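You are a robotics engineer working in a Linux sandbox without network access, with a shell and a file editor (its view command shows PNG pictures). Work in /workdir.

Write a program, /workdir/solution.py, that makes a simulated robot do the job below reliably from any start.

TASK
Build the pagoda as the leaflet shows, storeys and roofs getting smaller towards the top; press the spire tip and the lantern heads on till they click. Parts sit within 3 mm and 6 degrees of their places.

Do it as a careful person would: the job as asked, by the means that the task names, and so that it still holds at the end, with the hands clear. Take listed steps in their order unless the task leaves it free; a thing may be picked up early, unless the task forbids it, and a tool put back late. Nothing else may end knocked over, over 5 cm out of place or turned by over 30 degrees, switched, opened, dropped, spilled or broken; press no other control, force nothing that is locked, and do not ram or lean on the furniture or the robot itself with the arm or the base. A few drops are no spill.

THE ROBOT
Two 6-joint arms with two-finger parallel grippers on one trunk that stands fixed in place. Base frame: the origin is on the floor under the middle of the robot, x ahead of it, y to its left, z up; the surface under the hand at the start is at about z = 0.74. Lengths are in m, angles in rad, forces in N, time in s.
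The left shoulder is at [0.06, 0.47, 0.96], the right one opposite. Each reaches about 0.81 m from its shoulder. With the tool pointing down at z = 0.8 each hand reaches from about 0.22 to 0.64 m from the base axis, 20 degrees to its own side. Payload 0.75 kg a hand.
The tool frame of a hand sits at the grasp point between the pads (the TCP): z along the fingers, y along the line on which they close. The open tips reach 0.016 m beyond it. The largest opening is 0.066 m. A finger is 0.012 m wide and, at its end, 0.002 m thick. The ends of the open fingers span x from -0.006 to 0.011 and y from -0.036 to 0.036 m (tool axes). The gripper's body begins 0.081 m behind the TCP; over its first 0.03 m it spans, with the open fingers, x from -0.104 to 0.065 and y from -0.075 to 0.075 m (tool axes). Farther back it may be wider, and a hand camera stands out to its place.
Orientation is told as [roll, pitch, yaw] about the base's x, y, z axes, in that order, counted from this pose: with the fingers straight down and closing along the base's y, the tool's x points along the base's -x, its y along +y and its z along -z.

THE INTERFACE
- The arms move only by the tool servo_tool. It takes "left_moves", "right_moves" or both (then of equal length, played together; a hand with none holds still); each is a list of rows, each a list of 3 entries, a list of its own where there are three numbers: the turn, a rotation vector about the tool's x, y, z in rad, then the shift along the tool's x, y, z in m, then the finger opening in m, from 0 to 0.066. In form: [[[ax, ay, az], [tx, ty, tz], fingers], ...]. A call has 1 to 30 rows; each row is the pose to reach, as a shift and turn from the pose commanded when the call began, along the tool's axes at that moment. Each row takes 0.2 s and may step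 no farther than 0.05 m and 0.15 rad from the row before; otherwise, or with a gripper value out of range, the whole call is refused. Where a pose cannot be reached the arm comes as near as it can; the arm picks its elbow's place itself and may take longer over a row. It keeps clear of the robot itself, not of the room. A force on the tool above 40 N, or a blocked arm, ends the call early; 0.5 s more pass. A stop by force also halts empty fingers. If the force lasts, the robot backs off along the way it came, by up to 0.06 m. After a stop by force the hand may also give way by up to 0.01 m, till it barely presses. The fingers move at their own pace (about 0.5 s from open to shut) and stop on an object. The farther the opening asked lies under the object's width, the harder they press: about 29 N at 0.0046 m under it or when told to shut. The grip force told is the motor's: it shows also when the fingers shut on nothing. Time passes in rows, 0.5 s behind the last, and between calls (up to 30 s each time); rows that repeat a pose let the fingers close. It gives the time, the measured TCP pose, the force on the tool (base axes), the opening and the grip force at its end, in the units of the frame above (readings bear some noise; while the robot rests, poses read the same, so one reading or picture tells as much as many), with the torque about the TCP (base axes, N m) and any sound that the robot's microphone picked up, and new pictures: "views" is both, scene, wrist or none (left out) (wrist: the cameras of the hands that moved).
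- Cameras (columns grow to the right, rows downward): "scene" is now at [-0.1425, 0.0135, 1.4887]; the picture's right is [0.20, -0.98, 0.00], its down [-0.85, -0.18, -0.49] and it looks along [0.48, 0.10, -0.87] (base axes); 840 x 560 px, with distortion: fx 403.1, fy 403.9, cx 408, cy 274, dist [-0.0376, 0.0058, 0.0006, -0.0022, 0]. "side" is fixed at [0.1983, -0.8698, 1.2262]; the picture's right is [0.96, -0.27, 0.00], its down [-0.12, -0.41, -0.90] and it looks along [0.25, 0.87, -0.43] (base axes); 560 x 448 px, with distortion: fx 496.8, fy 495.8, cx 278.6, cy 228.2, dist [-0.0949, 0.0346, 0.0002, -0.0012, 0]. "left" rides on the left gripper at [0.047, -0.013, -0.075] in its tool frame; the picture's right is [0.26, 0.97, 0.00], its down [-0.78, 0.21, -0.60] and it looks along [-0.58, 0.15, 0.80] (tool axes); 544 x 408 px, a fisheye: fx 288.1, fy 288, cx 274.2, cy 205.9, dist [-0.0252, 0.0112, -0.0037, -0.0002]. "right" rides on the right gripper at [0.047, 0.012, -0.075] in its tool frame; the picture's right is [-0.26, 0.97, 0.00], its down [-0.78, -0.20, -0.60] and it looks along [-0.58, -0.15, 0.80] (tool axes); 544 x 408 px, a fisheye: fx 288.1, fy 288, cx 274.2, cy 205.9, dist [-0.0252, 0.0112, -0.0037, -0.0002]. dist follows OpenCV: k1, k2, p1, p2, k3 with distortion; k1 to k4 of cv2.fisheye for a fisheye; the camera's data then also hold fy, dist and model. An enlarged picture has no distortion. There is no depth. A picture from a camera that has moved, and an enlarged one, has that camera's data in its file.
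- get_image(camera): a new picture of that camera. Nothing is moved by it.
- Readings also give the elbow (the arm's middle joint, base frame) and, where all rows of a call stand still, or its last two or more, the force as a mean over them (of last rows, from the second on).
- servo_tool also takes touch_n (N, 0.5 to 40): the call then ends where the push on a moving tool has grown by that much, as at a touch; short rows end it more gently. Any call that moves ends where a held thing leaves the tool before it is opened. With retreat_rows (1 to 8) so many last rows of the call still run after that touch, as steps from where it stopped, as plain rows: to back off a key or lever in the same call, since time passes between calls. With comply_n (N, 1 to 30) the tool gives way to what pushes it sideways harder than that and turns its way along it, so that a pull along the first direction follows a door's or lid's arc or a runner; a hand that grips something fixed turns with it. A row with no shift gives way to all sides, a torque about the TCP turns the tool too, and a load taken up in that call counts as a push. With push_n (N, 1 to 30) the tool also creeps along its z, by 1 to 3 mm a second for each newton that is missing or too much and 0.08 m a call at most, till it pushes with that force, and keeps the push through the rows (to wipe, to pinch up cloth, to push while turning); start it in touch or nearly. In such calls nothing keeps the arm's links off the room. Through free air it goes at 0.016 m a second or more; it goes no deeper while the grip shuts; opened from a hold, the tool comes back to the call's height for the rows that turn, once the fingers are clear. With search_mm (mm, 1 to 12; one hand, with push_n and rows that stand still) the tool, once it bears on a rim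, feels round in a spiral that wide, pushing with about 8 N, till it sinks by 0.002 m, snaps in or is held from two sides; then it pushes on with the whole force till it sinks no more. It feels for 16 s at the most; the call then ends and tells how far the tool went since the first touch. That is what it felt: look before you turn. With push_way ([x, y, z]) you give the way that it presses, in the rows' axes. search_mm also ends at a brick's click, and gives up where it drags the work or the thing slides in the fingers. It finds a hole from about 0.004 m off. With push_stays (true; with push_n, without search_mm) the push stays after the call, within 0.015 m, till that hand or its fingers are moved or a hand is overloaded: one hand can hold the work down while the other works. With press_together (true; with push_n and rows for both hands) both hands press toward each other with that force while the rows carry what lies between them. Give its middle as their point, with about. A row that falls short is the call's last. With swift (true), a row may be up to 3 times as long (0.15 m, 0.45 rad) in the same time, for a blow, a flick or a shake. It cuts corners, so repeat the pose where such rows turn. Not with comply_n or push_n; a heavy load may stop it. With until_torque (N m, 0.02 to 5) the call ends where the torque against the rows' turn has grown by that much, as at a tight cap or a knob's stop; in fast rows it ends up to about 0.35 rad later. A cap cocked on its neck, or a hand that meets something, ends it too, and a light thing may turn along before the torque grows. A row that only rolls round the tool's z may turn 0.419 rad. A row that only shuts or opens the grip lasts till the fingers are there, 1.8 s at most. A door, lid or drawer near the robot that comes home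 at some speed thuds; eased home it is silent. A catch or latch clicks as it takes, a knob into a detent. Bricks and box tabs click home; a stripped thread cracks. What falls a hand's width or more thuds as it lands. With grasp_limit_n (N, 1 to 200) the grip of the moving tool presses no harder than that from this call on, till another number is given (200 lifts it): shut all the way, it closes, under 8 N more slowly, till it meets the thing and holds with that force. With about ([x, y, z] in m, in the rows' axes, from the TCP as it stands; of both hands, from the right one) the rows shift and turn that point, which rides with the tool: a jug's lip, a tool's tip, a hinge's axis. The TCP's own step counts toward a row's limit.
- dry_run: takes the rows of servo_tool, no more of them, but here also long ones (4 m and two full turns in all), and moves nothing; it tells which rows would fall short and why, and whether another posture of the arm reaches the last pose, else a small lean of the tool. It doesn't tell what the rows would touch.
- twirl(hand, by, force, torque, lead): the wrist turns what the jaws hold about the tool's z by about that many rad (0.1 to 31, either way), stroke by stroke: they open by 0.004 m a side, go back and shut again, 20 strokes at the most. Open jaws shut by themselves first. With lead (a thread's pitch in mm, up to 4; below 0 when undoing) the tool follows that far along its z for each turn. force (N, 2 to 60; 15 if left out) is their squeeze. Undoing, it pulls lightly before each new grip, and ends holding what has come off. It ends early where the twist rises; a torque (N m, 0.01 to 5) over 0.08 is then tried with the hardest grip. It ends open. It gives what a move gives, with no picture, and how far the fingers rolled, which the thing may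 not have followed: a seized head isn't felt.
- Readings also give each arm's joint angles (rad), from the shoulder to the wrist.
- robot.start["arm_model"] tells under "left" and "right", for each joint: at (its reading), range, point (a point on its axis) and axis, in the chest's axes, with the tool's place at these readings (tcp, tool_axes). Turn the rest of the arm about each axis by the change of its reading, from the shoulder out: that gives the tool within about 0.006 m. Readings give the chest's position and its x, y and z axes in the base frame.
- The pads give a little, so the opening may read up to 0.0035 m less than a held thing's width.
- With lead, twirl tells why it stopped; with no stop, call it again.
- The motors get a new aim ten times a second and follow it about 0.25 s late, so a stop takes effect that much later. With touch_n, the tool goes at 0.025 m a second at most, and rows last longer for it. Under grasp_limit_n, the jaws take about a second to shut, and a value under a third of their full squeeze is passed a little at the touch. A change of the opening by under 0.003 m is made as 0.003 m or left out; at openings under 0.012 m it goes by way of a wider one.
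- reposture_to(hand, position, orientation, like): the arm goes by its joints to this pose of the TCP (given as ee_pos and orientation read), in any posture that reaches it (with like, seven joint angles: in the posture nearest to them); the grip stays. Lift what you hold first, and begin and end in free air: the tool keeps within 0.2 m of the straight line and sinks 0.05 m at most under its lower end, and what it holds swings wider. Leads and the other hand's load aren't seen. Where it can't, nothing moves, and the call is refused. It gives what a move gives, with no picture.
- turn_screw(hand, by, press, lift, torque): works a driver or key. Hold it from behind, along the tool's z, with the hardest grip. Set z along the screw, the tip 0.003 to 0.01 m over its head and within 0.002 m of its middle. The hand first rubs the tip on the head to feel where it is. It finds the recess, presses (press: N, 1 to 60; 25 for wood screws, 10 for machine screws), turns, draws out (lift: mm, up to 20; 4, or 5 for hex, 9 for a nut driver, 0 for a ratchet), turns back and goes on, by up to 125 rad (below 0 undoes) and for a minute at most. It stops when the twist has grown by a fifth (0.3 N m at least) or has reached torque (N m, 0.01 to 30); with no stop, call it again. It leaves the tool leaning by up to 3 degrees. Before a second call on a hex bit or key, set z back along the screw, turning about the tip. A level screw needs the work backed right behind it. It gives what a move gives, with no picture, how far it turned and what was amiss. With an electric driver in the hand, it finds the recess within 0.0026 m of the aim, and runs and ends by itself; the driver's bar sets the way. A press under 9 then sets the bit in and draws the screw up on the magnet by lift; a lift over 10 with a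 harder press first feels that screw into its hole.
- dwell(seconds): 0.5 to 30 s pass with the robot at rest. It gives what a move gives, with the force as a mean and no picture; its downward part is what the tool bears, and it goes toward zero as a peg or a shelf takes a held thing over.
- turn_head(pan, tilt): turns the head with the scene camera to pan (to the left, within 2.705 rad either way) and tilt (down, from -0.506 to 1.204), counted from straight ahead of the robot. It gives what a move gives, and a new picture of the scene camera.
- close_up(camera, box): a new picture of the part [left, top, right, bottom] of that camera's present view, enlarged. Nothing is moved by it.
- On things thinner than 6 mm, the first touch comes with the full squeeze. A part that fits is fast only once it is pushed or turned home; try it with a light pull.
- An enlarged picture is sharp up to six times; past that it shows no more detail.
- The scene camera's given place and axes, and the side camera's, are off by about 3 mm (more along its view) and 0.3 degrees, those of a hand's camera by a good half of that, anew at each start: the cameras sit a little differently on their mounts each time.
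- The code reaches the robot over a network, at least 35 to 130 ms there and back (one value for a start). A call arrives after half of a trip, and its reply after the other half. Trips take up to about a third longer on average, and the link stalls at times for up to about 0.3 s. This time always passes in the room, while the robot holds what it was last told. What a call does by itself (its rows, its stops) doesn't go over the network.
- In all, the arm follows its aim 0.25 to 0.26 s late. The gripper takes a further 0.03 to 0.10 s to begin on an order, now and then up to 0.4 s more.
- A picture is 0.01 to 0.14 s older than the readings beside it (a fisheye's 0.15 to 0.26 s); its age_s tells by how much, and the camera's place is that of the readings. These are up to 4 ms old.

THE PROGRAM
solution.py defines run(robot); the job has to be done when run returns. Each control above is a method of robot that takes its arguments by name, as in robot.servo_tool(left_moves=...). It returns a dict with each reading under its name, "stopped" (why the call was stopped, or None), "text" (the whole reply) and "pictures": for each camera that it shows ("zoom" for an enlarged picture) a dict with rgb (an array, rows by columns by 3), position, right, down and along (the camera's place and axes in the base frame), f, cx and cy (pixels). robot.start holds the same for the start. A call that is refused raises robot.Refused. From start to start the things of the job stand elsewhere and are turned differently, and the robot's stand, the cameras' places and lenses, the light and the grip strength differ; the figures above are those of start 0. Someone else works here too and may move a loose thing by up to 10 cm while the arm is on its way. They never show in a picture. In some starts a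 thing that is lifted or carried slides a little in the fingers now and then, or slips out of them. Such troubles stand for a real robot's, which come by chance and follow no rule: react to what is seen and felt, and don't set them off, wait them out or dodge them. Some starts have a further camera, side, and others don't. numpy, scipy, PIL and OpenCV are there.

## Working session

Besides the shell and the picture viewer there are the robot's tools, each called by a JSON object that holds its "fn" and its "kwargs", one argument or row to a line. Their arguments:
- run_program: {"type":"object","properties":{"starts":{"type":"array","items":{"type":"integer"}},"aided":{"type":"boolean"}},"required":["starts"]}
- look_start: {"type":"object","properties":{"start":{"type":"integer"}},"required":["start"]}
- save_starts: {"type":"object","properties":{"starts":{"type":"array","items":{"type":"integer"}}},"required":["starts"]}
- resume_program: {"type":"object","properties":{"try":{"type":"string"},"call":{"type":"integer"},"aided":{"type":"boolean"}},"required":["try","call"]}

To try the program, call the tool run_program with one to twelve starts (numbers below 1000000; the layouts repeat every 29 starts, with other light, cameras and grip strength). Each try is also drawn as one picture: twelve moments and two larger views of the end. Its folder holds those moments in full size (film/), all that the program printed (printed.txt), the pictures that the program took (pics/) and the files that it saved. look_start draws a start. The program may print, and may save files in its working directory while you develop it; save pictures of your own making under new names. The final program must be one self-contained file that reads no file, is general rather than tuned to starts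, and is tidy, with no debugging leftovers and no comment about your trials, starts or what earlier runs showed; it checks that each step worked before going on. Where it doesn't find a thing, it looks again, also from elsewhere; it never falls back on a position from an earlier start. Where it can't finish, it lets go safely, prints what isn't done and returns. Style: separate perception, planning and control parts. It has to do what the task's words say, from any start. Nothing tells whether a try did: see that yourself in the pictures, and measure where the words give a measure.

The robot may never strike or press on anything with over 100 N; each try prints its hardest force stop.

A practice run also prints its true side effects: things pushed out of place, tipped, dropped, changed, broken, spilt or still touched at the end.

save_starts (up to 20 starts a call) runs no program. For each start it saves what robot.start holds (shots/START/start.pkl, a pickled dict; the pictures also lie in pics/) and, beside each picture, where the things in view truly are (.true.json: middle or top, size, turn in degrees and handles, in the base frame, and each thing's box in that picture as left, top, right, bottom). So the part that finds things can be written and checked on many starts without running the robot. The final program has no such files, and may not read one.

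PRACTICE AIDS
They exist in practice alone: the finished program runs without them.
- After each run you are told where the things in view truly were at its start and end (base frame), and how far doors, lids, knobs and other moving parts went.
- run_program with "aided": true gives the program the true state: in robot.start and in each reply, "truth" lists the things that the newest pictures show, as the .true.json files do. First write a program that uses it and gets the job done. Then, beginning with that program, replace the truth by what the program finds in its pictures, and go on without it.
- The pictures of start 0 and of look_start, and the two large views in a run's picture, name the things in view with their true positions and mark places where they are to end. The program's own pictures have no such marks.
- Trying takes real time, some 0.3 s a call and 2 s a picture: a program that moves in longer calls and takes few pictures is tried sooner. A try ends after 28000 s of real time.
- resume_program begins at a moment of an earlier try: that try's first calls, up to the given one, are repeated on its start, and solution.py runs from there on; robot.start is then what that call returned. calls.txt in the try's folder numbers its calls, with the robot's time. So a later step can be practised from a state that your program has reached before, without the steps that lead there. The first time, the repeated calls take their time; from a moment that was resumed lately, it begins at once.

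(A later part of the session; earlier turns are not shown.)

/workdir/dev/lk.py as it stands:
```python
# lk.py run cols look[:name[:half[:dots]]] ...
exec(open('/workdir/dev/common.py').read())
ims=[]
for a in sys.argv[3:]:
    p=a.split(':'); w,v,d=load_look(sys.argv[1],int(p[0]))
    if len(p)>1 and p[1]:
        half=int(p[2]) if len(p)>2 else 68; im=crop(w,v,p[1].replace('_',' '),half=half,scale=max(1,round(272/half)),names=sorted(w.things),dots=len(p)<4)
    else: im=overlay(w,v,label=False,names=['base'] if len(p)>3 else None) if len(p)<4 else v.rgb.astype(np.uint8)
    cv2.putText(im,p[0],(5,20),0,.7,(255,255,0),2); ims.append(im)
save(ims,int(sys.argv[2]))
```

```bash
cd /workdir; sed -n '/PICK head 1/,/PICK storey 1/p' runs/020_start24/log.txt | grep -E "look[0-9]+ (left|right)|PRESS|MOUNT" | cut -c1-260 | head -40; cat dev/common.py
```

```text
[ 128   247]   look23 left f288 0.4s: roof 2 0.86/103/1.4/s4, head 1 0.89/99/3.1/s11, roof tray 0.90/73/1.6/s11, roof 4 0.61/40/3.6/s4, roof 1 0.91/54/0.7/s1, base 0.85/27/0.5/s1  
[ 130   249]   look24 left f288 0.2s: roof 2 0.87/104/0.6/s3, head 1 0.89/98/0.4/s1, roof tray 0.88/73/0.3/s2, roof 4 0.67/30/0.2/s0, roof 1 0.91/14/0.3/s1  
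[ 139   259] MOUNT head 1 left [330. 211. 797.] lean15 o36 q[-0.84  0.5   1.82  0.17  1.04  0.5 ]
[ 141   267]   look25 left f288 0.6s: base 0.76/153/2.9/s3, ring 1 0.63/95/0.6/s0, storey 2 0.80/82/0.2/s0, head 1 0.73/81/0.3/s1, post 1 0.79/66/0.7/s2, post 2 0.68/66/0.8/s1, roof tray 0.87/31/0.3/s0, parts tray 0.76/26/0.1/s0, roof 1 0.99/21/0.1/s0, roof 2 
[ 143   272]   look26 left f288 0.3s: base 0.84/97/0.3/s1, head 1 0.82/82/0.1/s0, post 2 0.69/67/0.2/s0, storey 2 0.86/63/0.0/s0, stairs 0.67/41/0.2/s1, roof tray 0.80/35/0.2/s0, roof 1 0.99/27/0.1/s0, parts tray 0.77/26/0.1/s0, roof 2 0.92/25/0.0/s0  
[ 144   273]   look27 left f1486 0.1s: head 1 0.64/81/0.3/s3  
[ 158   292]   look28 left f288 0.4s: storey 2 0.86/142/0.1/s0, base 0.85/138/0.3/s1, ring 1 0.67/114/0.2/s0, head 1 0.77/104/6.5/s34, stairs 0.63/70/0.1/s1, post 2 0.64/67/0.1/s1, roof 1 0.92/41/0.2/s0, storey 4 0.82/40/0.1/s0, parts tray 0.81/38/0.1/s0, roof
[ 159   293]   look29 left f1380 0.1s: head 1 0.76/103/1.1/s7, base 0.72/18/0.2/s2  
[ 159   293] PRESS head 1
[ 161   296]   look30 left f288 0.4s: base 0.76/177/0.9/s3, head 1 0.65/112/0.5/s3, roof 2 0.88/107/0.7/s2, roof 1 0.74/60/0.2/s1, roof tray 0.80/50/0.1/s1, parts tray 0.92/41/0.1/s0, stairs 0.73/42/0.0/s0, leaflet 0.43/12/0.3/s0  
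[ 162   297]   look31 left f1380 0.2s: head 1 0.63/112/0.3/s4, base 0.78/31/0.3/s4  
[ 187   329]   look32 left f288 0.4s: base 0.78/168/0.2/s1, roof 2 0.89/109/0.2/s1, head 1 0.83/101/1.0/s6, roof 1 0.74/50/0.1/s0, roof tray 0.77/49/0.1/s1, stairs 0.64/39/0.1/s0, parts tray 0.92/37/0.1/s0, leaflet 0.48/13/0.1/s0, storey 5 0.51/12/0.2/s0  
[ 188   330]   look33 left f1400 0.1s: head 1 0.69/99/0.8/s4, base 0.80/28/0.3/s5  
[ 198   343] PRESS head 1
[ 201   349]   look35 left f288 0.5s: base 0.81/136/0.8/s0, storey 5 0.62/132/0.9/s0, storey 4 0.77/128/0.3/s1, head 1 0.87/105/0.3/s1, stairs 0.72/88/0.1/s0, parts tray 0.81/86/0.1/s0, roof 1 0.90/87/0.7/s1, roof 2 0.94/51/0.1/s0, storey 2 0.89/49/0.1/s0, roo
[ 202   350]   look36 left f1387 0.1s: head 1 0.71/105/0.5/s3, base 0.79/31/0.3/s4  
[ 213   360]   look37 left f288 0.4s: base 0.81/146/0.2/s1, storey 5 0.65/132/0.2/s0, storey 4 0.77/128/0.2/s1, head 1 0.86/97/0.4/s0, roof 1 0.87/99/0.3/s1, parts tray 0.83/84/0.0/s0, stairs 0.70/83/0.1/s0, roof 2 0.88/57/0.2/s1, roof tray 0.76/38/0.2/s1, sto
[ 214   361]   look38 left f1363 0.2s: head 1 0.78/98/0.3/s3, base 0.73/29/0.2/s2  
[ 224   374] PRESS head 1
[ 227   381]   look40 left f288 0.4s: base 0.78/178/1.3/s1, roof 2 0.92/125/0.4/s1, head 1 0.81/103/0.2/s1, roof tray 0.89/30/0.1/s0, roof 3 0.77/22/4.9/s7, parts tray 0.78/13/0.0/s0, roof 1 0.66/15/0.2/s0  
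[ 228   382]   look41 left f1382 0.2s: head 1 0.64/102/0.5/s5, base 0.77/27/0.2/s2  
[ 239   393]   look42 left f288 0.3s: base 0.78/174/0.2/s1, roof 2 0.89/125/0.2/s1, head 1 0.80/101/0.2/s0, roof tray 0.84/32/0.1/s0, roof 3 0.79/25/0.6/s1, parts tray 0.81/16/0.1/s0, roof 1 0.76/16/0.1/s0  
[ 240   394]   look43 left f1374 0.1s: head 1 0.73/103/0.4/s4, base 0.73/26/0.2/s2  
[ 250   408] PRESS head 1
[ 253   414]   look45 left f288 0.4s: base 0.75/169/0.8/s1, roof 2 0.89/102/1.2/s3, head 1 0.81/101/0.1/s0, roof 1 0.78/55/0.2/s0, roof tray 0.83/50/0.1/s0, stairs 0.68/44/0.1/s0, parts tray 0.92/40/0.3/s0, storey 5 0.49/13/0.1/s0, leaflet 0.54/12/0.4/s1  
[ 254   415]   look46 left f1393 0.1s: head 1 0.66/101/0.5/s4, base 0.70/30/0.2/s2  
[ 263   423]   look47 left f288 0.3s: base 0.75/173/0.2/s1, roof 2 0.88/102/0.2/s1, head 1 0.80/99/0.2/s0, roof 1 0.79/53/0.1/s0, roof tray 0.82/50/0.1/s0, stairs 0.69/43/0.0/s0, parts tray 0.94/39/0.1/s0, leaflet 0.59/12/0.2/s1  
[ 264   424]   look48 left f1388 0.1s: head 1 0.71/100/0.4/s4, base 0.70/30/0.2/s2  
[ 274   434] PRESS head 1
[ 277   441]   look50 left f288 0.5s: base 0.82/137/0.5/s0, storey 5 0.61/132/0.6/s0, storey 4 0.78/128/0.2/s0, head 1 0.82/104/0.2/s1, roof 1 0.88/92/0.5/s1, stairs 0.70/88/0.1/s0, parts tray 0.81/86/0.1/s0, roof 2 0.90/53/0.0/s0, storey 2 0.88/44/0.0/s0, roo
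[ 278   442]   look51 left f1377 0.1s: head 1 0.73/104/0.4/s3, base 0.76/30/0.3/s4  
[ 287   452]   look52 left f288 0.4s: base 0.80/145/0.1/s0, storey 5 0.61/132/0.1/s0, storey 4 0.77/128/0.1/s0, head 1 0.80/100/0.2/s0, roof 1 0.89/94/0.2/s0, stairs 0.69/88/0.1/s0, parts tray 0.81/85/0.0/s0, roof 2 0.89/59/0.1/s0, roof tray 0.81/40/0.1/s1, st
[ 288   453]   look53 left f1395 0.1s: head 1 0.72/101/0.6/s2, base 0.77/28/0.3/s4  
[ 293   468]   look54 right f288 0.3s: parts tray 0.84/207/1.0/s3, storey 1 0.89/119/0.2/s0, ring 1 0.85/114/0.4/s1, head 2 0.78/103/0.5/s4, tip 0.67/83/0.2/s0, ring 3 0.81/46/0.2/s0, spire 0.78/45/0.2/s1, ring 2 0.72/30/0.1/s0, storey 5 NO  
[ 295   471]   look55 right f288 0.2s: parts tray 0.83/191/0.3/s1, ring 1 0.85/111/0.1/s0, head 2 0.55/99/0.2/s1, storey 1 0.96/59/0.1/s0, tip 0.72/54/0.2/s1, ring 3 0.81/49/0.1/s0, ring 2 0.68/33/0.1/s0, spire 0.83/26/0.1/s0  
[ 302   480] MOUNT head 2 right [346.  86. 797.] lean30 o36 q[0.99 0.91 1.11 0.49 0.77 2.15]
[ 305   494]   look56 right f288 0.4s: base 0.76/183/0.7/s2, stairs 0.77/91/0.2/s1, head 2 0.84/78/0.4/s2, post 2 0.72/64/0.2/s1, ring 1 0.78/64/0.1/s0, parts tray 0.88/22/0.1/s0  
[ 307   499]   look57 right f288 0.2s: base 0.72/129/0.2/s1, ring 1 0.76/106/0.2/s0, stairs 0.80/80/0.2/s1, head 2 0.84/78/0.2/s1, parts tray 0.85/19/0.1/s0  
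[ 308   500]   look58 right f1490 0.1s: head 2 0.74/79/0.3/s3, base 0.53/11/0.1/s1  
[ 321   519]   look59 right f288 0.3s: base 0.81/169/0.3/s1, ring 1 0.73/111/0.1/s0, head 2 0.89/102/2.6/s5, ring 2 0.69/77/0.3/s1, stairs 0.69/74/0.1/s0, storey 3 0.80/68/0.2/s0, parts tray 0.85/64/0.0/s0, storey 2 0.75/18/0.0/s0  
import pickle,sys,time,glob,os
for f in sorted(glob.glob('/workdir/src/s[0-9]_*.py')): exec(compile(open(f).read(),f,'exec'))
np.set_printoptions(precision=3,suppress=True,linewidth=180)
def readpose(r,h):
    M=shift(*r[h+'_ee_pos']); M[:3,:3]=Rotation.from_euler('xyz',r[h+'_orientation']).as_matrix(); return M@TOOL_DOWN
def parked_world(s):
    st=pickle.load(open(f'/workdir/shots/{s%29}/start.pkl','rb'))
    w=World({h:(readpose(st,h),given_pose(st['pictures'][h])) for h in SIDES}); w.scores={}
    for h,sg in (('left',1),('right',-1)):
        w.read_arm(h,inverse(h,shift(.1,.78*sg,1.1)@spin(2,1.45*sg)@TOOL_DOWN),.066)
    return w
def overlay(w,view,names=None,scale=1,label=True,gamma=1):
    im=cv2.resize((255*(view.rgb.clip(0,255)/255)**gamma).astype(np.uint8),None,fx=scale,fy=scale,interpolation=cv2.INTER_CUBIC)
    for n in (names or sorted(w.things)):
        sh=kind_of(n).shape; M=w.belief.relative(view.camera,n)[0]
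        o=Outline(view,sh,M,w.screens(view,spot(M,sh.centre),sh.radius,[n]))
        for p in (o.pixels+.5)*scale-.5: cv2.circle(im,tuple(int(x*16) for x in p),14,(0,255,255),-1,cv2.LINE_AA,4)
        if label and len(o): cv2.putText(im,n,tuple(int(x*scale) for x in o.pixels.min(0)),0,.5,(255,255,255),1,cv2.LINE_AA)
    return im
def load_survey(s):
    d=pickle.load(open(f'../runs/010_start{s}/survey.pkl','rb')); w=parked_world(s)
    w.belief.__dict__,w.things=pickle.load(open(f'w{s}.pkl','rb'))
    return d,w,View('scene',mosaic(d['tiles']))
def crop(w,v,name=None,point=None,half=50,scale=4,names=None,dots=True):
    p=v.pixels(spot(w.belief.relative(v.camera,name)[0],kind_of(name).shape.centre) if point is None else spot(invert(w.pose(v.camera)),np.array(point)))
    x,y=(p-half).astype(int); A=np.array([[scale,0,-scale*x+(scale-1)/2],[0,scale,-scale*y+(scale-1)/2]],float)
    im=cv2.warpAffine(v.rgb.clip(0,255).astype(np.uint8),A,(2*half*scale,)*2,flags=cv2.INTER_CUBIC)
    for n in (names or ([name] if name else sorted(w.things))) if dots else ():
        sh=kind_of(n).shape; M=w.belief.relative(v.camera,n)[0]
        o=Outline(v,sh,M,w.screens(v,spot(M,sh.centre),sh.radius,[n]))
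        for q in o.pixels@A[:,:2]+A[:,2]: cv2.circle(im,tuple(int(x*16) for x in q),20,(0,255,255),-1,cv2.LINE_AA,4)
    return im
def save(ims,cols,name='x'):
    h=max(i.shape[0] for i in ims); wd=max(i.shape[1] for i in ims)
    ims=[np.pad(i,((0,h-i.shape[0]),(0,wd-i.shape[1]),(0,0))) for i in ims]; ims+=[ims[0]*0]*(-len(ims)%cols)
    cv2.imwrite(f'/workdir/pics/{name}.png',np.vstack([np.hstack(ims[i:i+cols]) for i in range(0,len(ims),cols)])[:,:,::-1])
TN={'pagoda base':'base','stone stairs':'stairs','spire':'spire','spire ring':'ring'}
for i,o in enumerate('first second third fourth fifth'.split()): TN[o+' storey']=f'storey {i+1}'; TN[o+' roof']=f'roof {i+1}'
def errors(w,truth):
    out={}
    for t in truth:
        n=TN.get(t['name'])
        if n is None: continue
        c=[m for m in w.things if m==n or (n=='ring' and m.startswith('ring'))]
        if not c: continue
        e=[(spot(w.pose(m),kind_of(m).shape.centre)-t['centre'])*1e3 for m in c]; k=int(np.argmin(norm(e,axis=1))); M=w.pose(c[k]); f=kind_of(c[k]).folds
        out[c[k]]=np.r_[e[k],0 if f==ROUND else (np.degrees(np.arctan2(M[1,0],M[0,0]))-t['yaw']+180/f)%(360/f)-180/f]
    return out
def load_look(run,k,when='post'):
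    d=pickle.load(open(glob.glob(f'/workdir/runs/{run}*')[0]+f'/look{k}.pkl','rb'))
    w=parked_world(0); w.belief.__dict__,w.things,w.table,op,w.last_seen_from=d[when]
    for h in SIDES: w.opening[h]=op[h]; w.hands[h]=hand_shape(op[h])
    v=View.__new__(View); v.__dict__=d['view']; v.rgb=cv2.imdecode(v.rgb,1).astype(np.float32); v.image=cv2.GaussianBlur(np.sqrt(v.rgb+10),(0,0),.7)
    return w,v,d
```

```bash
cd /workdir; python dev/lk.py 020_start24 3 27 29 33 36 41 51
```

```text
(no output)
```

View /workdir/pics/x.png

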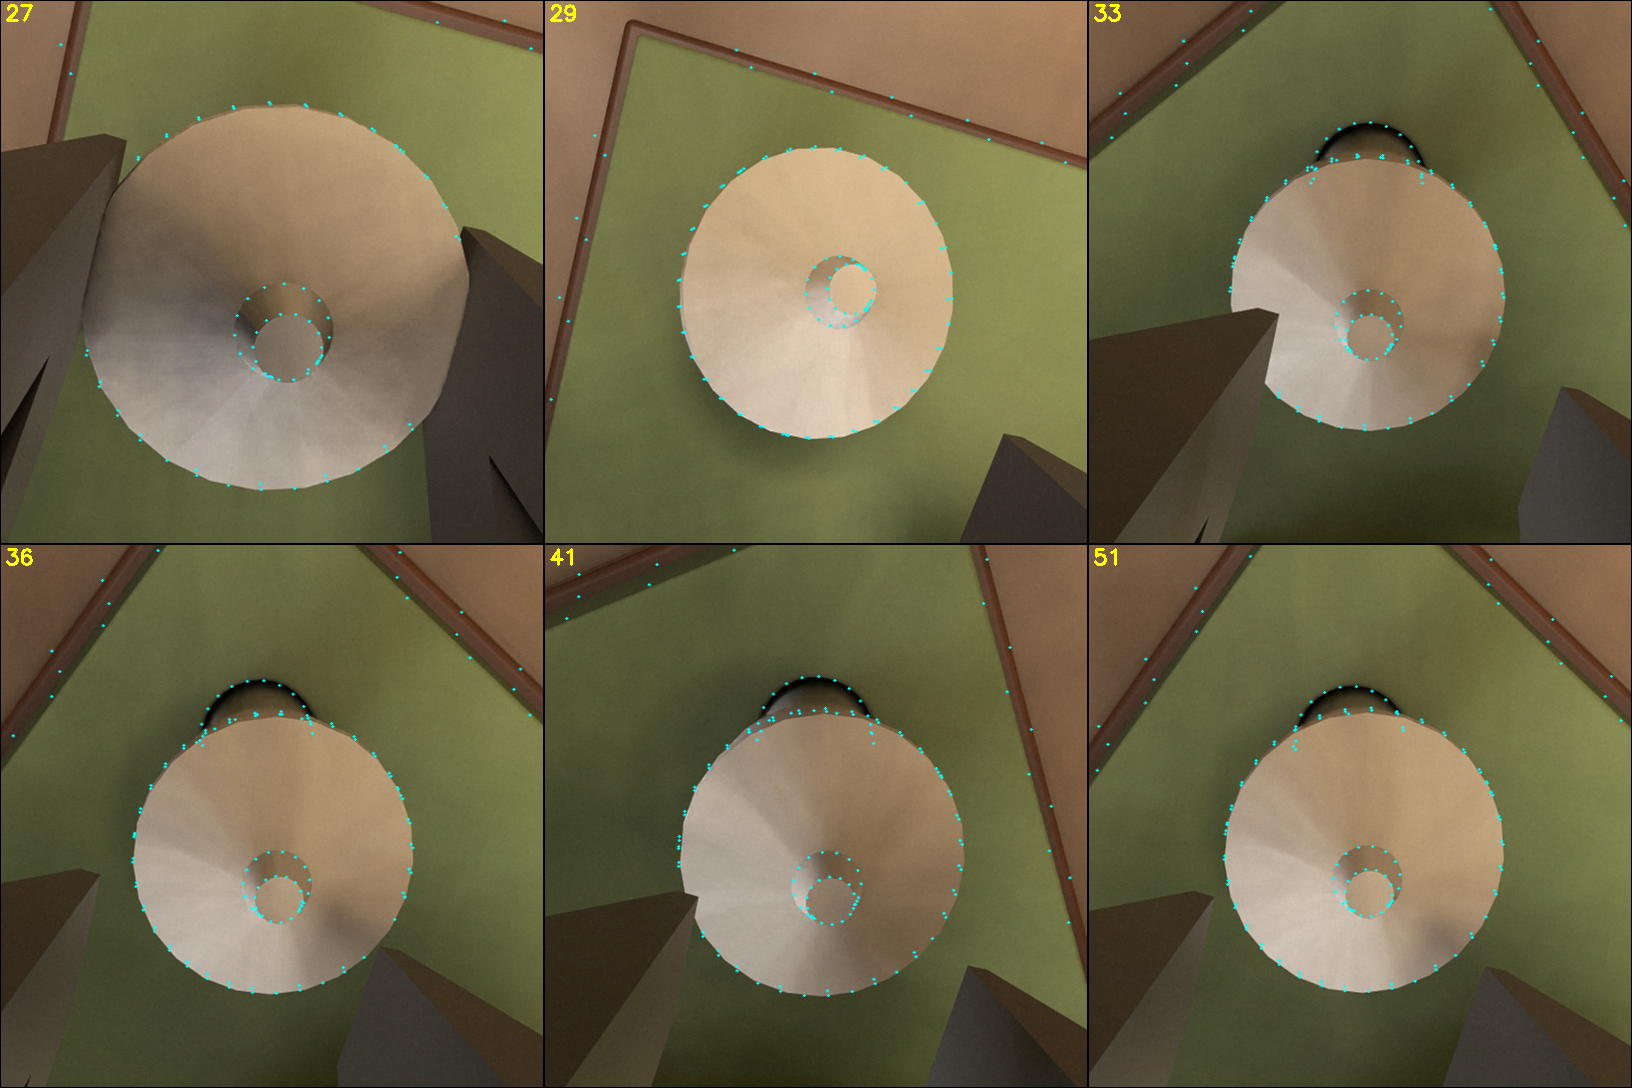

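```bash
cd /workdir; grep -E "look[0-9]+ scene" runs/020_start24/log.txt | cut -c1-60; ls runs/020_start24/film | head -20; python dev/lk.py 020_start24 4 34:head_1:50 34:head_1:50:0 39:head_1:50:0 44:head_1:50:0 66:head_1:50:0 66:head_2:50:0 66:head_2:50
```

```text
[  13    23]   look1 scene f1534 0.1s: base 0.90/354/0.3/s2,
[ 198   342]   look34 scene f1526 0.6s: parts tray 0.90/490/
[ 224   374]   look39 scene f1526 0.5s: parts tray 0.89/491/
[ 250   408]   look44 scene f1526 0.5s: parts tray 0.89/491/
[ 274   434]   look49 scene f1526 0.5s: parts tray 0.89/491/
[ 364   582]   look65 scene f1525 0.6s: parts tray 0.89/491/
[ 529   841]   look91 scene f1528 0.5s: parts tray 0.89/491/
00_0s.png
01_52s.png
02_87s.png
03_115s.png
04_159s.png
05_207s.png
06_289s.png
07_358s.png
08_500s.png
09_619s.png
10_810s.png
11_874s.png
```

```bash
cd /workdir; python dev/lk.py 020_start24 3 34:head_1:45 34:head_1:45:0 65:head_1:45:0 65:head_2:45:0 65:head_2:45 91:head_2:45:0
```

```text
(no output)
```

View /workdir/pics/x.png

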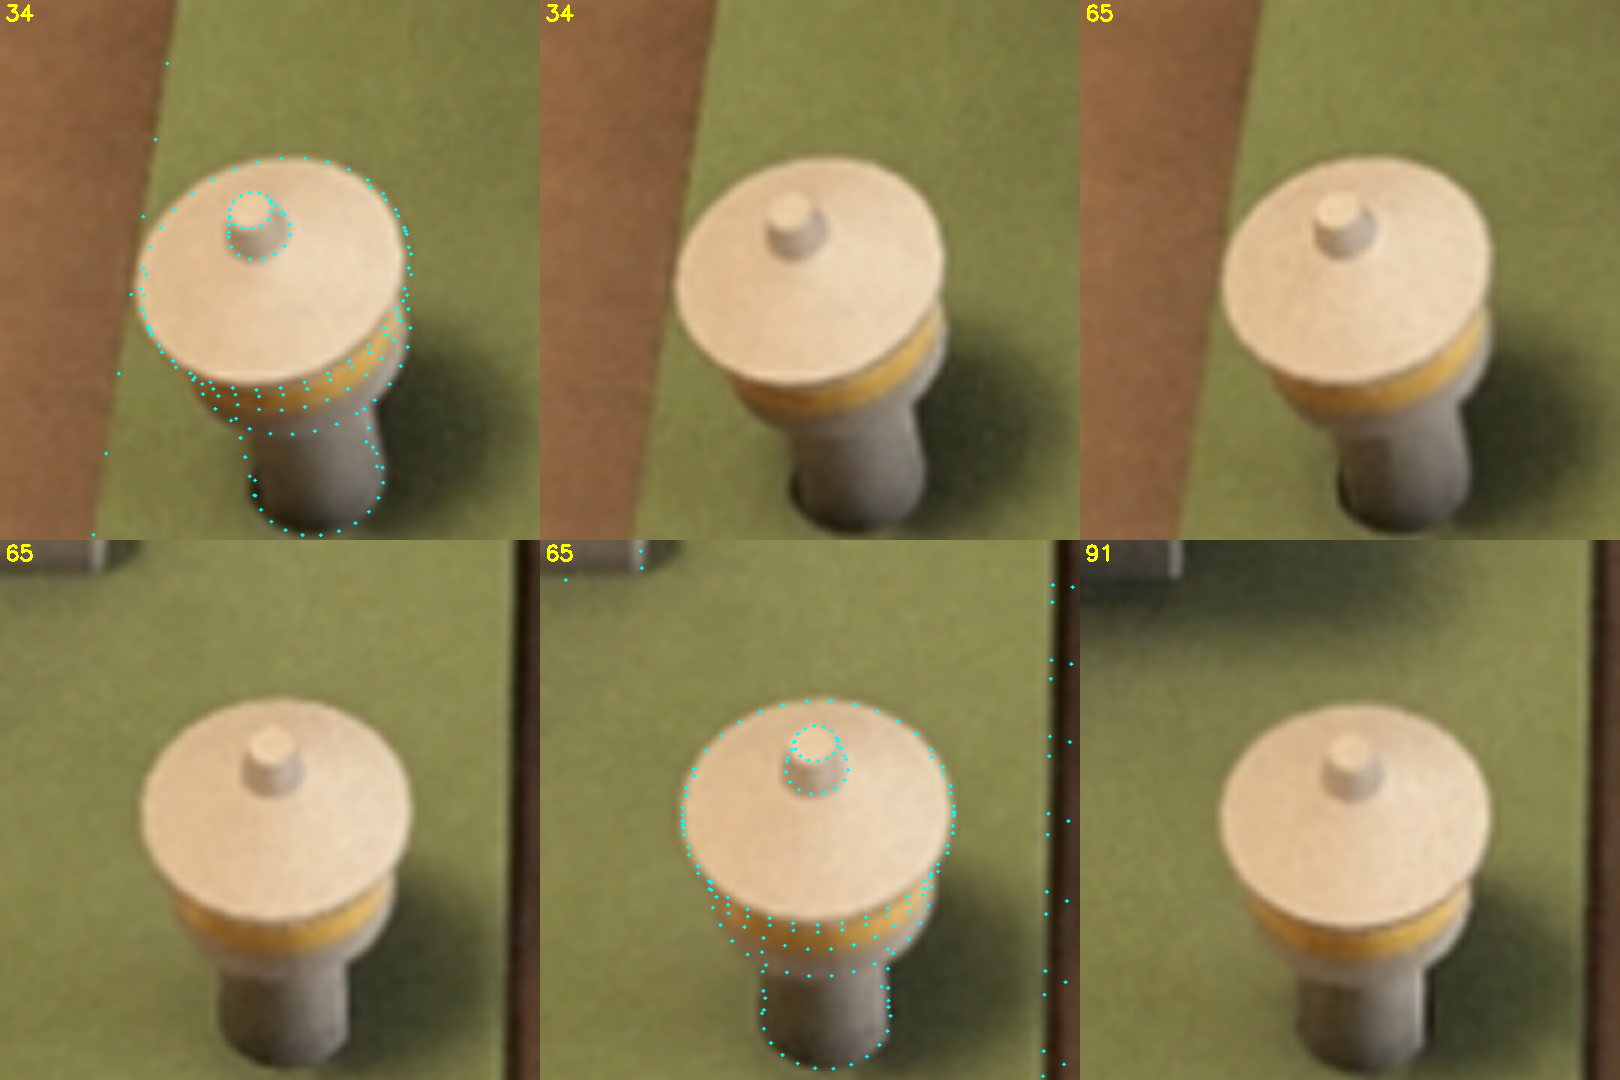

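```bash
cd /workdir; cut -c1-300 runs/020_start1/log.txt | grep -v "look[0-9]* .*[0-9]  $" | head -70
```

```text
[  12    58] SURVEY missing [] 23s
[  12    60] PICK stairs right [ 283. -110.  779.] lean0 o43 q[ 1.02  0.54  1.79 -0.    0.81  0.08]
[  15    84]   look2 right f288 0.6s: base 0.78/246/28.8/s18, parts tray 0.89/271/2.3/s12, roof 1 0.67/98/3.0/s6, ring 2 NO, stairs 0.72/98/0.3/s1, roof 3 0.62/21/1.2/s0, tip 0.73/86/0.3/s1, ring 1 0.85/82/0.3/s2, roof tray 0.60/29/0.5/s1, storey 1 NO, storey 5 NO, leaflet 0.97/18/0.5/s1 MISSING {'r
[  17    87]   look3 right f288 0.4s: base 0.79/269/1.8/s33, parts tray 0.90/167/0.6/s5, roof 1 0.73/124/0.6/s2, ring 2 0.79/103/0.2/s1, stairs 0.75/98/0.3/s1, roof 3 0.62/95/3.0/s4, tip 0.67/88/0.2/s0, ring 1 0.83/48/0.2/s1, roof tray 0.61/36/0.0/s0, storey 1 0.58/28/0.2/s0, storey 5 0.83/19/0.0/s0
[  22    91]   approach up [-0.9 -1.2 -4.4] [-0.9 -0.6 0.4] n 3 tilt [-0.1 0.1 0.1]
[  25    95]   grasp w-1.0 [-0.4 -0.9 -0.2 0.2 -0.2 -0.1]
[  26    98] RECOVER
[  34   105]   look5 scene f1518 0.4s: base 0.90/323/0.1/s1, parts tray 0.93/286/0.2/s1, roof tray 0.94/247/0.4/s1, roof 5 0.94/162/0.8/s0, roof 1 0.91/139/0.0/s1, roof 2 0.94/139/1.1/s0, roof 3 0.89/133/0.3/s0, roof 4 0.92/133/1.2/s0, head 1 0.84/129/0.1/s0, post 1 0.77/84/0.1/s0, post 2 0.58/84/0.
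[  34   105] SURVEY missing [] 1s
[  34   106] PUT_DOWN stairs right [286.   3. 773.] lean0 o43 q[ 1.13  0.83  1.25 -0.    1.06  0.08]
[  36   113]   look6 right f288 0.5s: base 0.77/154/1.3/s3, storey 2 0.90/132/0.8/s1, roof 1 0.80/128/0.7/s3, ring 1 0.79/111/0.3/s1, roof 3 0.68/92/0.5/s1, stairs 0.81/89/0.2/s0, parts tray 0.85/66/0.1/s0, roof tray 0.74/61/0.2/s0, roof 2 0.76/50/4.3/s8, roof 5 NO  
[  39   117]   lower [0.5 0.3 -8.6]2 [-0.8 -1.6 -8.1]7 tilt [-0.0 0.2 -0.1]
[  46   131] PICK stairs left [283.  -2. 773.] lean0 o43 q[-1.13  0.82  1.26  0.    1.06  0.96]
[  50   141]   look8 left f288 0.5s: parts tray 0.69/280/4.7/s2, storey 2 0.57/107/1.0/s2, stairs NO, post 2 0.47/83/1.6/s11, post 1 0.46/68/0.6/s2, base 0.41/37/1.2/s3 MISSING {'stairs'}
[  50   141] PRINT Trouble: the stairs isn't where it was.
[  50   141] RECOVER
[  61   155]   look9 scene f1516 0.6s: parts tray 0.90/492/0.2/s1, base 0.90/323/0.1/s0, roof tray 0.93/248/0.2/s1, roof 5 0.94/162/0.2/s0, storey 1 0.89/144/0.0/s0, storey 2 0.91/144/0.1/s0, roof 1 0.92/139/0.0/s1, roof 2 0.94/139/0.2/s0, storey 3 0.95/138/0.0/s0, storey 4 0.94/138/0.1/s0, roof 3 0
[  61   156]   look10 scene f1516 0.6s: parts tray 0.90/492/0.2/s1, base 0.90/323/0.1/s0, roof tray 0.94/247/0.2/s0, roof 5 0.94/162/0.2/s0, storey 1 0.89/144/0.0/s0, storey 2 0.91/144/0.1/s0, roof 1 0.92/139/0.0/s1, roof 2 0.94/139/0.2/s0, storey 3 0.95/138/0.0/s0, storey 4 0.94/138/0.1/s0, roof 3 
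[  61   159] SURVEY missing [] 5s
[  61   159] PICK stairs left [278.  62. 773.] lean0 o43 q[-1.08  0.65  1.6   0.    0.89  0.92]
[  69   175]   approach up [-1.0 0.9 -3.9] [-0.8 -0.1 0.2] n 3 tilt [-0.1 0.1 0.2]
[  72   178]   grasp w-1.0 [0.7 -0.4 -0.0 0.1 0.1 0.2]
[  73   180] MOUNT stairs left [451.  82. 780.] lean0 o43 q[-0.78  0.92  1.05 -0.    1.18 -0.91]
[  85   199]   approach up [0.8 -0.3 -2.3] [-3.4 2.2 -2.7] [-0.0 -0.0 0.2] n 6 tilt [-0.1 0.1 0.1]
[  88   202]   lower [0.5 -0.6 -8.4]3 [0.6 -0.5 -3.0]2 [-0.4 0.2 -2.8]8 tilt [-0.0 -0.0 -0.2]
[  93   208]   seat stairs [-0.2 -0.1 -1.0] tilt 0.1 truth err ('[-2.3 -2.0 0.2 -0.8]', 0)
[  95   216] PICK post 1 right [ 260. -318.  772.] lean30 o23 q[ 0.74  0.47  2.11 -0.12  1.07 -0.13]
[ 103   225]   approach up [-2.0 -2.1 -3.7] [-0.1 -0.5 0.5] n 3 tilt [-0.1 0.3 -0.2]
[ 106   227]   grasp w-1.3 [-0.9 -0.3 0.7 0.0 -0.2 -0.1]
[ 107   230] MOUNT post 1 right [486.  20. 778.] lean30 o23 q[ 0.94  1.01  0.96 -0.39  0.75 -2.36]
[ 123   259]   approach up [-0.7 3.3 -0.4] [-2.0 3.3 -2.9] [0.2 -0.0 1.1] [0.1 -0.1 1.4] [1.1 0.4 1.3] [0.6 0.1 1.2] n 10 tilt [0.0 -0.3 -0.3]
[ 126   262]   lower [1.4 0.4 -7.1]2 [0.3 0.2 -4.0]7 [0.3 0.2 -4.0]8 tilt [-0.1 -0.2 0.1]
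[ 131   268]   seat post 1 [-0.3 0.4 1.3] tilt 0.2 truth err None
[ 131   269] PICK post 2 right [ 288. -274.  782.] lean0 o23 q[ 0.71  0.27  2.3   0.    0.58 -0.3 ]
[ 134   276]   look25 right f288 0.6s: storey 2 0.82/144/1.8/s0, head 2 0.63/136/1.0/s1, ring 2 0.72/111/0.2/s0, parts tray 0.89/109/0.5/s4, post 2 0.77/80/1.0/s8, base 0.68/71/0.7/s2, post 1 NO, storey 3 0.91/61/0.4/s1, roof 1 0.82/24/0.1/s0, leaflet 0.98/19/0.2/s0, roof tray 0.51/14/0.1/s0, stairs
[ 136   279]   look26 right f288 0.3s: storey 2 0.84/144/0.4/s2, head 2 0.61/141/0.2/s1, ring 2 0.75/111/0.2/s1, parts tray 0.89/94/0.0/s0, post 2 0.78/79/0.4/s3, base 0.67/74/0.3/s1, post 1 NO, storey 3 0.91/50/0.3/s1, leaflet 0.95/14/0.1/s0, roof tray 0.50/15/0.1/s0, stairs 0.63/14/0.1/s0 MISSING 
[ 142   282]   approach up [-1.1 -1.0 -0.9] [-0.3 0.0 -0.8] n 6 tilt [-0.4 -0.0 -0.0]
[ 145   286]   grasp w-1.3 [1.1 -0.7 0.9 0.4 0.6 0.2]
[ 146   290] PUT_DOWN post 2 right [285.  -0. 775.] lean1 o23 q[1.12 0.82 1.26 0.01 1.07 1.12]
[ 150   301]   lower [-1.1 1.6 -8.6]11 tilt [0.3 0.1 0.4]
[ 157   315] PICK post 2 left [287.  -1. 776.] lean0 o23 q[-1.12  0.82  1.26 -0.    1.06 -1.38]
[ 166   330]   approach up [0.3 0.5 -3.4] [0.3 -0.3 0.4] n 3 tilt [0.2 -0.1 -0.3]
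[ 170   333]   grasp w-1.3 [-0.7 0.9 -1.2 -0.3 -0.2 -0.3]
[ 171   335] MOUNT post 2 left [480. 144. 784.] lean0 o23 q[-0.66  0.83  1.2   0.    1.11  1.05]
[ 174   344]   look31 left f288 0.7s: base 0.86/155/2.7/s3, head 2 NO, storey 3 0.54/130/3.6/s3, storey 5 0.83/132/0.7/s2, ring 3 NO, parts tray 0.57/88/0.4/s1, post 2 0.80/68/0.5/s2, post 1 0.74/57/0.2/s0, spire 0.74/44/1.5/s2, storey 2 0.78/48/0.0/s0, tip NO MISSING {'ring 3', 'head 2'}
[ 176   349]   look32 left f288 0.4s: storey 5 0.80/132/0.3/s0, parts tray 0.50/109/0.2/s1, ring 3 NO, base 0.82/103/0.3/s1, post 1 NO, post 2 0.73/68/0.2/s1, storey 2 0.77/60/0.1/s0, head 2 NO, roof tray 0.96/42/0.8/s9, tip NO, storey 3 0.49/26/0.1/s0, roof 1 0.89/13/0.2/s1 MISSING {'ring 3', 'post
[ 183   355]   approach up [0.9 -0.6 -2.2] [-0.3 0.5 -0.3] [0.5 -0.3 0.5] n 6 tilt [-0.0 -0.0 -0.1]
[ 187   360]   lower [0.4 -0.1 -9.5]2 [-0.6 0.7 -5.3]2 [-1.0 0.6 -3.3]7 [-1.1 0.9 -3.3]10 tilt [0.3 0.3 0.2]
[ 191   365]   look34 left f288 0.5s: parts tray 0.59/166/0.1/s0, head 2 NO, base 0.82/134/0.3/s3, storey 5 0.77/132/0.5/s3, storey 3 0.52/119/0.3/s1, ring 3 NO, storey 2 0.87/101/0.1/s0, storey 1 0.59/93/0.2/s0, post 1 0.53/67/0.2/s1, post 2 0.71/64/1.2/s1, tip NO, roof tray 0.98/44/0.1/s0, spire 0
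[ 192   366]   seat post 2 [-0.7 -0.6 0.8] tilt 0.3 truth err None
[ 192   366] RECOVER
[ 202   379]   look36 scene f1511 0.5s: parts tray 0.90/492/0.1/s1, base 0.84/301/0.0/s0, roof tray 0.93/247/0.1/s1, roof 5 0.94/162/0.1/s0, storey 1 0.91/144/0.0/s0, storey 2 0.91/144/0.0/s0, roof 1 0.92/139/0.0/s0, roof 2 0.94/139/0.1/s0, storey 3 0.94/138/0.0/s0, storey 4 0.94/138/0.0/s0, roof 3 
[ 202   379] SURVEY missing [] 1s
[ 202   380] PICK head 1 left [371. 503. 763.] lean15 o36 q[ 0.27  0.39  2.23 -0.44  0.64  2.16]
[ 205   389]   look37 left f288 0.9s: parts tray NO, base 0.60/223/2.4/s2, roof 5 0.78/142/1.4/s2, storey 1 0.53/138/1.5/s2, storey 5 NO, head 2 NO, head 1 0.75/117/1.9/s6, storey 4 0.57/118/1.4/s3, roof 2 0.79/110/0.3/s1, ring 1 NO, storey 3 0.53/92/0.3/s0, storey 2 0.40/80/0.1/s0, roof 1 0.81/87/0
[ 207   393]   look38 left f288 0.7s: parts tray 0.46/249/0.7/s3, base 0.61/190/0.4/s2, roof 5 0.75/137/0.2/s0, storey 5 NO, storey 1 0.56/132/0.4/s1, head 1 0.71/117/0.1/s0, roof 2 0.70/112/0.1/s1, head 2 NO, storey 4 0.67/96/0.6/s1, ring 1 NO, storey 3 0.45/90/0.1/s0, roof 1 0.84/80/0.1/s1, ring 3
[ 211   395]   approach up [-1.5 -1.8 -3.8] [-2.5 -4.8 -4.4] [-0.5 -0.1 -1.1] n 4 tilt [0.3 -0.1 0.3]
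[ 214   398]   grasp w-2.1 [-0.4 0.6 -0.2 0.2 -0.2 0.3]
[ 215   401] RECOVER
[ 223   408]   look39 scene f1511 0.6s: parts tray 0.90/492/0.1/s1, base 0.84/302/0.0/s0, roof tray 0.93/247/0.1/s1, roof 5 0.91/162/0.0/s0, storey 1 0.91/144/0.0/s0, storey 2 0.92/144/0.1/s0, roof 1 0.91/139/0.0/s0, roof 2 0.94/139/0.1/s0, storey 3 0.94/138/0.0/s0, storey 4 0.94/138/0.0/s0, roof 3 
[ 223   408] SURVEY missing [] 1s
[ 223   408] MOUNT head 1 left [497.  22. 801.] lean15 o36 q[-0.81  1.    0.83  0.04  1.05 -0.16]
[ 233   427]   approach up [-0.9 1.3 -4.3] [1.3 -2.4 2.4] n 4 tilt [-0.6 -0.8 0.0]
[ 238   432]   lower [0.0 2.4 -12.3]8 [0.2 4.0 -12.2]10 [3.9 5.0 -9.8]10 [6.0 4.3 -6.9]13 [7.9 3.2 -6.5]15 tilt [-0.3 -0.7 0.3]
[ 242   437]   look43 left f288 0.3s: head 1 NO, storey 2 0.95/105/0.2/s1, base 0.76/48/0.1/s0, leaflet 0.98/29/0.1/s0, stairs 0.80/29/0.1/s0, parts tray 0.77/24/0.1/s0, post 1 NO, storey 4 0.89/18/0.1/s0 MISSING {'head 1'}
[ 242   437] PRINT Trouble: the head 1 isn't where it was.
[ 242   437] RECOVER
[ 253   451]   look44 scene f1513 0.5s: parts tray 0.90/492/0.1/s1, base 0.84/301/0.0/s0, roof tray 0.94/247/0.1/s1, roof 5 0.94/162/0.0/s0, storey 1 0.88/144/0.0/s0, storey 2 0.91/144/0.1/s0, roof 1 0.91/139/0.0/s0, roof 2 0.94/139/0.1/s0, storey 3 0.94/138/0.0/s0, storey 4 0.94/138/0.0/s0, roof 3 
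[ 253   451]   look45 scene f1513 0.5s: parts tray 0.90/492/0.1/s1, base 0.83/302/0.0/s0, roof tray 0.94/247/0.1/s1, roof 5 0.94/162/0.0/s0, storey 1 0.88/144/0.0/s0, storey 2 0.91/144/0.0/s0, roof 1 0.91/139/0.0/s0, roof 2 0.94/139/0.1/s0, storey 3 0.94/138/0.0/s0, storey 4 0.94/138/0.0/s0, roof 3 
[ 253   452]   look46 scene f1513 0.5s: parts tray 0.90/492/0.1/s0, base 0.81/310/0.0/s0, roof tray 0.94/247/0.1/s0, roof 5 0.94/162/0.0/s0, storey 1 0.88/144/0.0/s0, storey 2 0.91/144/0.0/s0, roof 1 0.91/139/0.0/s0, roof 2 0.94/139/0.1/s0, storey 3 0.94/138/0.0/s0, storey 4 0.94/138/0.0/s0, roof 3 
```

```bash
cd /workdir; cut -c1-400 runs/020_start3/log.txt | grep -v "look[0-9]* " | head -90
```

```text
[  13    50] SURVEY missing [] 24s
[  13    52] PICK stairs right [363. -50. 779.] lean0 o43 q[ 0.95  0.8   1.29 -0.    1.05  0.24]
[  21    80]   approach up [0.3 -0.4 -3.1] [0.1 -0.1 0.8] n 3 tilt [-0.0 -0.1 0.1]
[  24    84]   grasp w-1.0 [0.6 -0.1 0.5 -0.1 0.1 0.1]
[  25    87] PUT_DOWN stairs right [291.  39. 773.] lean0 o43 q[1.15 0.96 0.99 0.   1.19 1.67]
[  31    98]   lower [0.5 1.3 -9.4]2 [0.1 0.1 -7.4]7 [0.0 -0.1 -7.4]9 tilt [0.1 -0.0 0.0]
[  38   114] PICK stairs left [291.  39. 773.] lean0 o43 q[-1.08  0.72  1.46  0.    0.96 -0.55]
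[  47   128]   approach up [0.1 2.0 -3.7] [0.1 0.6 -0.4] n 4 tilt [0.2 0.0 0.2]
[  50   130]   grasp w-1.0 [0.7 0.0 0.4 0.3 0.1 -0.4]
[  51   133] MOUNT stairs left [403.  83. 779.] lean0 o43 q[-0.85  0.8   1.29  0.    1.06  0.54]
[  63   152]   approach up [0.5 -0.2 -2.1] [1.5 -1.0 0.9] [-0.8 -0.4 -0.2] [-0.4 -0.6 0.1] n 7 tilt [0.0 0.0 0.1]
[  68   157]   lower [0.1 -0.3 -9.3]3 [0.1 0.1 -4.8]2 [-0.3 0.0 -2.9]5 [-0.5 0.2 -2.9]6 [-0.7 0.1 -2.9]8 tilt [0.1 0.0 0.0]
[  73   164]   seat stairs [0.4 -0.3 -1.0] tilt 0.4 truth err ('[-1.5 0.0 0.4 0.2]', 0)
[  73   164] RECOVER
[  83   177] SURVEY missing [] 1s
[  83   178] PICK post 1 right [ 315. -158.  781.] lean15 o23 q[0.87 0.63 1.64 0.03 1.13 0.07]
[  92   191]   approach up [-2.4 -1.0 -4.0] [0.4 -0.6 0.1] n 4 tilt [-0.1 0.1 -0.0]
[  95   194]   grasp w-1.6 [-0.1 0.3 -0.1 0.2 -0.1 -0.1]
[  96   196] MOUNT post 1 right [351.  32. 782.] lean15 o23 q[0.97 0.93 1.04 0.26 1.05 1.98]
[ 106   214]   approach up [0.1 1.6 -1.7] [-0.1 -0.3 0.5] n 4 tilt [0.1 -0.3 0.3]
[ 110   218]   lower [0.8 0.7 -8.4]2 [0.3 0.7 -3.9]4 [-0.4 -0.2 -4.1]7 [-0.5 -0.6 -4.0]11 tilt [-0.0 -0.1 -0.0]
[ 115   224]   seat post 1 [0.6 0.3 1.1] tilt 0.1 truth err None
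[ 115   225] PICK post 2 right [ 385. -154.  779.] lean30 o23 q[ 0.94  0.82  1.35 -0.41  1.34 -0.73]
[ 123   236]   approach up [-0.0 -2.2 -2.7] [0.1 0.0 0.3] n 3 tilt [0.1 0.1 0.0]
[ 126   239]   grasp w-1.2 [0.3 0.8 -0.5 -0.1 0.3 -0.2]
[ 127   241] MOUNT post 2 right [462.  54. 780.] lean30 o23 q[ 0.95  1.01  0.96 -0.21  0.67 -2.76]
[ 145   268]   approach up [-0.9 2.0 -0.2] [0.8 0.7 1.3] [0.7 1.0 1.3] [0.7 0.4 1.6] [0.1 -0.1 0.3] n 12 tilt [-0.0 -0.2 -0.0]
[ 148   271]   lower [0.9 0.7 -8.3]2 [0.6 0.5 -4.0]3 [-0.1 -0.5 -4.2]7 tilt [-0.1 0.1 -0.0]
[ 153   277]   seat post 2 [0.4 -0.3 1.8] tilt 0.2 truth err None
[ 156   287] PICK head 1 left [471. 556. 762.] lean0 o36 q[ 0.21  0.57  1.81 -0.    0.76 -1.38]
[ 163   297]   approach up [-1.0 -0.0 -4.0] [0.4 0.2 -0.1] n 3 tilt [0.1 0.0 -0.3]
[ 166   300]   grasp w-1.6 [0.3 -0.1 0.4 0.2 0.2 -0.4]
[ 167   303] MOUNT head 1 left [351.  37. 799.] lean0 o36 q[-0.98  0.78  1.25 -0.    1.11 -0.9 ]
[ 179   326]   approach up [0.8 -0.8 -1.2] [-0.6 0.1 -0.0] [0.2 0.2 -0.1] n 6 tilt [-0.2 0.1 -0.0]
[ 185   334]   lower [-0.6 0.3 -11.5]2 [-0.4 0.1 -10.0]6 [-1.2 1.3 -9.5]6 [-0.1 -0.0 -8.6]10 [-0.3 0.5 -8.4]11 [-0.2 0.5 -7.6]15 tilt [0.2 0.1 -0.3]
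[ 190   342]   seat head 1 [-0.1 0.9 3.0] tilt 2.5 truth err None
[ 190   342] PRESS head 1
[ 197   348]   approach up [-0.1 0.5 -3.3] [2.0 -2.4 3.5] n 3 tilt [-0.6 -0.6 -0.1]
[ 199   351] REPLY stopped in row 4 (left hand): the held thing left the tool; the commanded pose is now the measured one ['stopped in row 4 (left hand): the held thing left the tool; the commanded pose is now the measured one']
[ 199   351] PRINT Trouble: the left arm was stopped: stopped in row 4 (left hand): the held thing left the tool; the commanded pose is now the measured one.
[ 199   351] RECOVER
[ 209   368] SURVEY missing [] 1s
[ 209   368] PRESS head 1
[ 218   383]   approach up [-0.8 0.4 -4.2] [-0.2 0.3 0.2] n 4 tilt [0.1 -0.1 -0.2]
[ 225   394] REPLY stopped in row 2 (left hand): the held thing left the tool; the commanded pose is now the measured one ['heard: snap', 'stopped in row 2 (left hand): the held thing left the tool; the commanded pose is now the measured one']
[ 225   394]   press w6.8 [[0.4 -0.2 -0.1 2 -4 3] [-0.2 0.4 0.0 2 0 4] [-0.0 0.1 0.0 2 -3 6] [0.1 0.1 -0.9 4 -4 8]]
[ 225   394] PRINT Trouble: the left arm was stopped: stopped in row 2 (left hand): the held thing left the tool; the commanded pose is now the measured one.
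[ 225   394] RECOVER
[ 235   410] SURVEY missing [] 1s
[ 235   410] PRESS head 1
[ 245   423]   approach up [-0.1 0.2 -3.4] [0.3 -0.0 1.1] [-0.0 -0.0 -0.5] n 5 tilt [0.1 -0.1 -0.2]
[ 266   458] REPLY stopped in row 2 (left hand): the held thing left the tool; the commanded pose is now the measured one ['stopped in row 2 (left hand): the held thing left the tool; the commanded pose is now the measured one']
[ 266   458]   press w11.5 [[-0.2 -0.3 -0.1 1 -2 1] [-0.4 1.2 -0.2 -1 2 1] [-0.1 1.0 -2.3 3 -3 2] [-0.7 1.7 -2.6 0 0 4] [0.2 0.7 -2.8 -1 1 7] [0.2 0.3 -3.3 0 1 11] [0.1 1.8 -4.8 1 -2 12] [0.2 1.9 -5.1 -1 1 16] [-0.2 1.2 -5.3 1 0 17] [-0.1 1.2 -7.2 -1 0 18] [-0.1 1.1 -7.2 0 -1 22] [0.1 0.6 -4.6 -2 4 27] [0.4 0.3 -4.6 -1 0 27] [-0.6 -1.0 -5.1 -2 2 30] [0.2 -2.1 -4.9 2 -4 31] [-2.8 -2.0 -5.3 -2 1 34]
[ 266   458] PRINT Trouble: the left arm was stopped: stopped in row 2 (left hand): the held thing left the tool; the commanded pose is now the measured one.
[ 266   458] RECOVER
[ 276   474] SURVEY missing [] 1s
[ 276   474] PRESS head 1
[ 284   487]   approach up [0.1 -0.4 -2.8] [-0.3 -0.2 -0.5] n 3 tilt [-0.1 0.2 0.2]
[ 308   528]   press w7.9 [[0.4 -0.6 -0.5 4 -5 0] [0.3 0.4 -0.5 0 0 1] [-0.7 1.6 -1.9 1 -2 2] [-0.5 1.1 -3.5 3 -3 5] [-1.0 1.4 -3.0 0 2 7] [-1.1 1.2 -3.3 -4 5 11] [0.1 -0.2 -3.6 2 -2 12] [-0.2 -0.2 -3.8 1 -1 15] [-1.6 -0.2 -3.7 0 0 18] [-1.3 -0.2 -4.5 3 -3 20] [-1.5 0.1 -4.6 0 0 23] [-1.3 0.8 -4.8 -1 2 25] [-0.3 -0.6 -5.1 2 -3 29] [-0.8 0.1 -5.2 0 -2 29] [-0.1 -0.5 -5.5 4 -6 34] [-1.0 0.6 -5.3 0 0
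[ 309   531] REPLY stopped (left hand): the held thing left the tool; the commanded pose is now the measured one ['stopped (left hand): the held thing left the tool; the commanded pose is now the measured one']
[ 309   531] PRINT Trouble: the left arm was stopped: stopped (left hand): the held thing left the tool; the commanded pose is now the measured one.
[ 309   531] RECOVER
[ 319   546] SURVEY missing [] 1s
[ 319   546] PRESS head 1
[ 329   560]   approach up [-0.4 0.4 -3.2] [-0.4 -1.3 1.2] [0.5 0.3 0.1] n 5 tilt [-0.1 0.2 0.1]
[ 347   588] REPLY stopped in row 2 (left hand): the held thing left the tool; the commanded pose is now the measured one ['stopped in row 2 (left hand): the held thing left the tool; the commanded pose is now the measured one']
[ 347   588]   press w8.6 [[-0.2 -0.2 0.0 2 -3 0] [-0.1 -0.4 -0.2 2 -4 2] [-1.0 0.4 -1.2 2 -4 3] [-1.8 1.8 -1.7 -2 2 6] [-0.7 0.0 -1.8 -1 2 9] [-0.4 0.6 -2.0 -1 1 11] [-0.3 0.6 -2.3 -3 2 15] [0.1 0.4 -2.5 1 0 17] [0.0 0.7 -2.7 -1 1 19] [0.2 0.5 -2.8 0 0 22] [-0.3 0.9 -3.0 -2 3 25] [-0.4 0.8 -3.2 -1 1 26] [1.1 -1.0 -3.3 3 -3 31] [0.9 -0.7 -3.3 2 -2 32] [0.6 -0.5 -3.3 3 -4 34]]
[ 347   588] PRINT Trouble: the left arm was stopped: stopped in row 2 (left hand): the held thing left the tool; the commanded pose is now the measured one.
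[ 347   588] RECOVER
[ 348   589] REPLY stopped (left hand): the held thing left the tool; the commanded pose is now the measured one ['stopped (left hand): the held thing left the tool; the commanded pose is now the measured one']
[ 348   589] PRINT Trouble: the left arm was stopped: stopped (left hand): the held thing left the tool; the commanded pose is now the measured one.
[ 348   589] PRESS head 1
[ 357   596]   approach up [-0.8 0.3 -3.5] [1.6 -0.1 0.1] [0.5 0.1 0.1] n 5 tilt [0.2 0.0 -0.1]
[ 379   634]   press w7.6 [[0.7 -1.3 -0.0 2 -2 0] [0.5 0.1 -1.1 2 -3 1] [-1.1 2.1 -2.8 -1 1 3] [-0.4 0.9 -3.1 1 -2 4] [0.4 0.1 -3.0 1 -1 7] [-0.3 0.8 -3.3 -1 1 10] [0.0 -0.0 -3.5 2 -2 13] [-0.4 0.1 -3.7 -1 1 18] [-0.7 -0.6 -3.7 2 -2 18] [-0.6 -0.3 -3.8 1 -3 21] [-1.3 0.3 -3.9 -2 1 24] [-0.6 -0.8 -4.1 -1 -1 28] [-1.3 -0.9 -4.1 -2 0 29] [-1.4 0.5 -7.2 2 -4 30] [-1.6 0.8 -7.2 2 -4 32] [-1.5 0.8 -7.3 
[ 380   636] REPLY stopped (left hand): the held thing left the tool; the commanded pose is now the measured one ['stopped (left hand): the held thing left the tool; the commanded pose is now the measured one']
[ 380   636] PRINT Trouble: the left arm was stopped: stopped (left hand): the held thing left the tool; the commanded pose is now the measured one.
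[ 380   636] RECOVER
[ 380   636] PRINT Traceback (most recent call last):
  File "solution.py", line 2035, in run
    b.build(); b.finish()
    ~~~~~~~^^
  File "solution.py", line 1605, in build
    self.attempt(self.recover)
    ~~~~~~~~~~~~^^^^^^^^^^^^^^
  File "solution.py", line 1609, in attempt
    action(*arguments)
    ~~~~~~^^^^^^^^^^^^
  File "solution.py", line 1914, in <lambda>
    old=getattr(cls,name); setattr(cls,name,lambda self,*a,**k:f(old,self,*a,**k))
                                                               ~^^^^^^^^^^^^^^^^^
```

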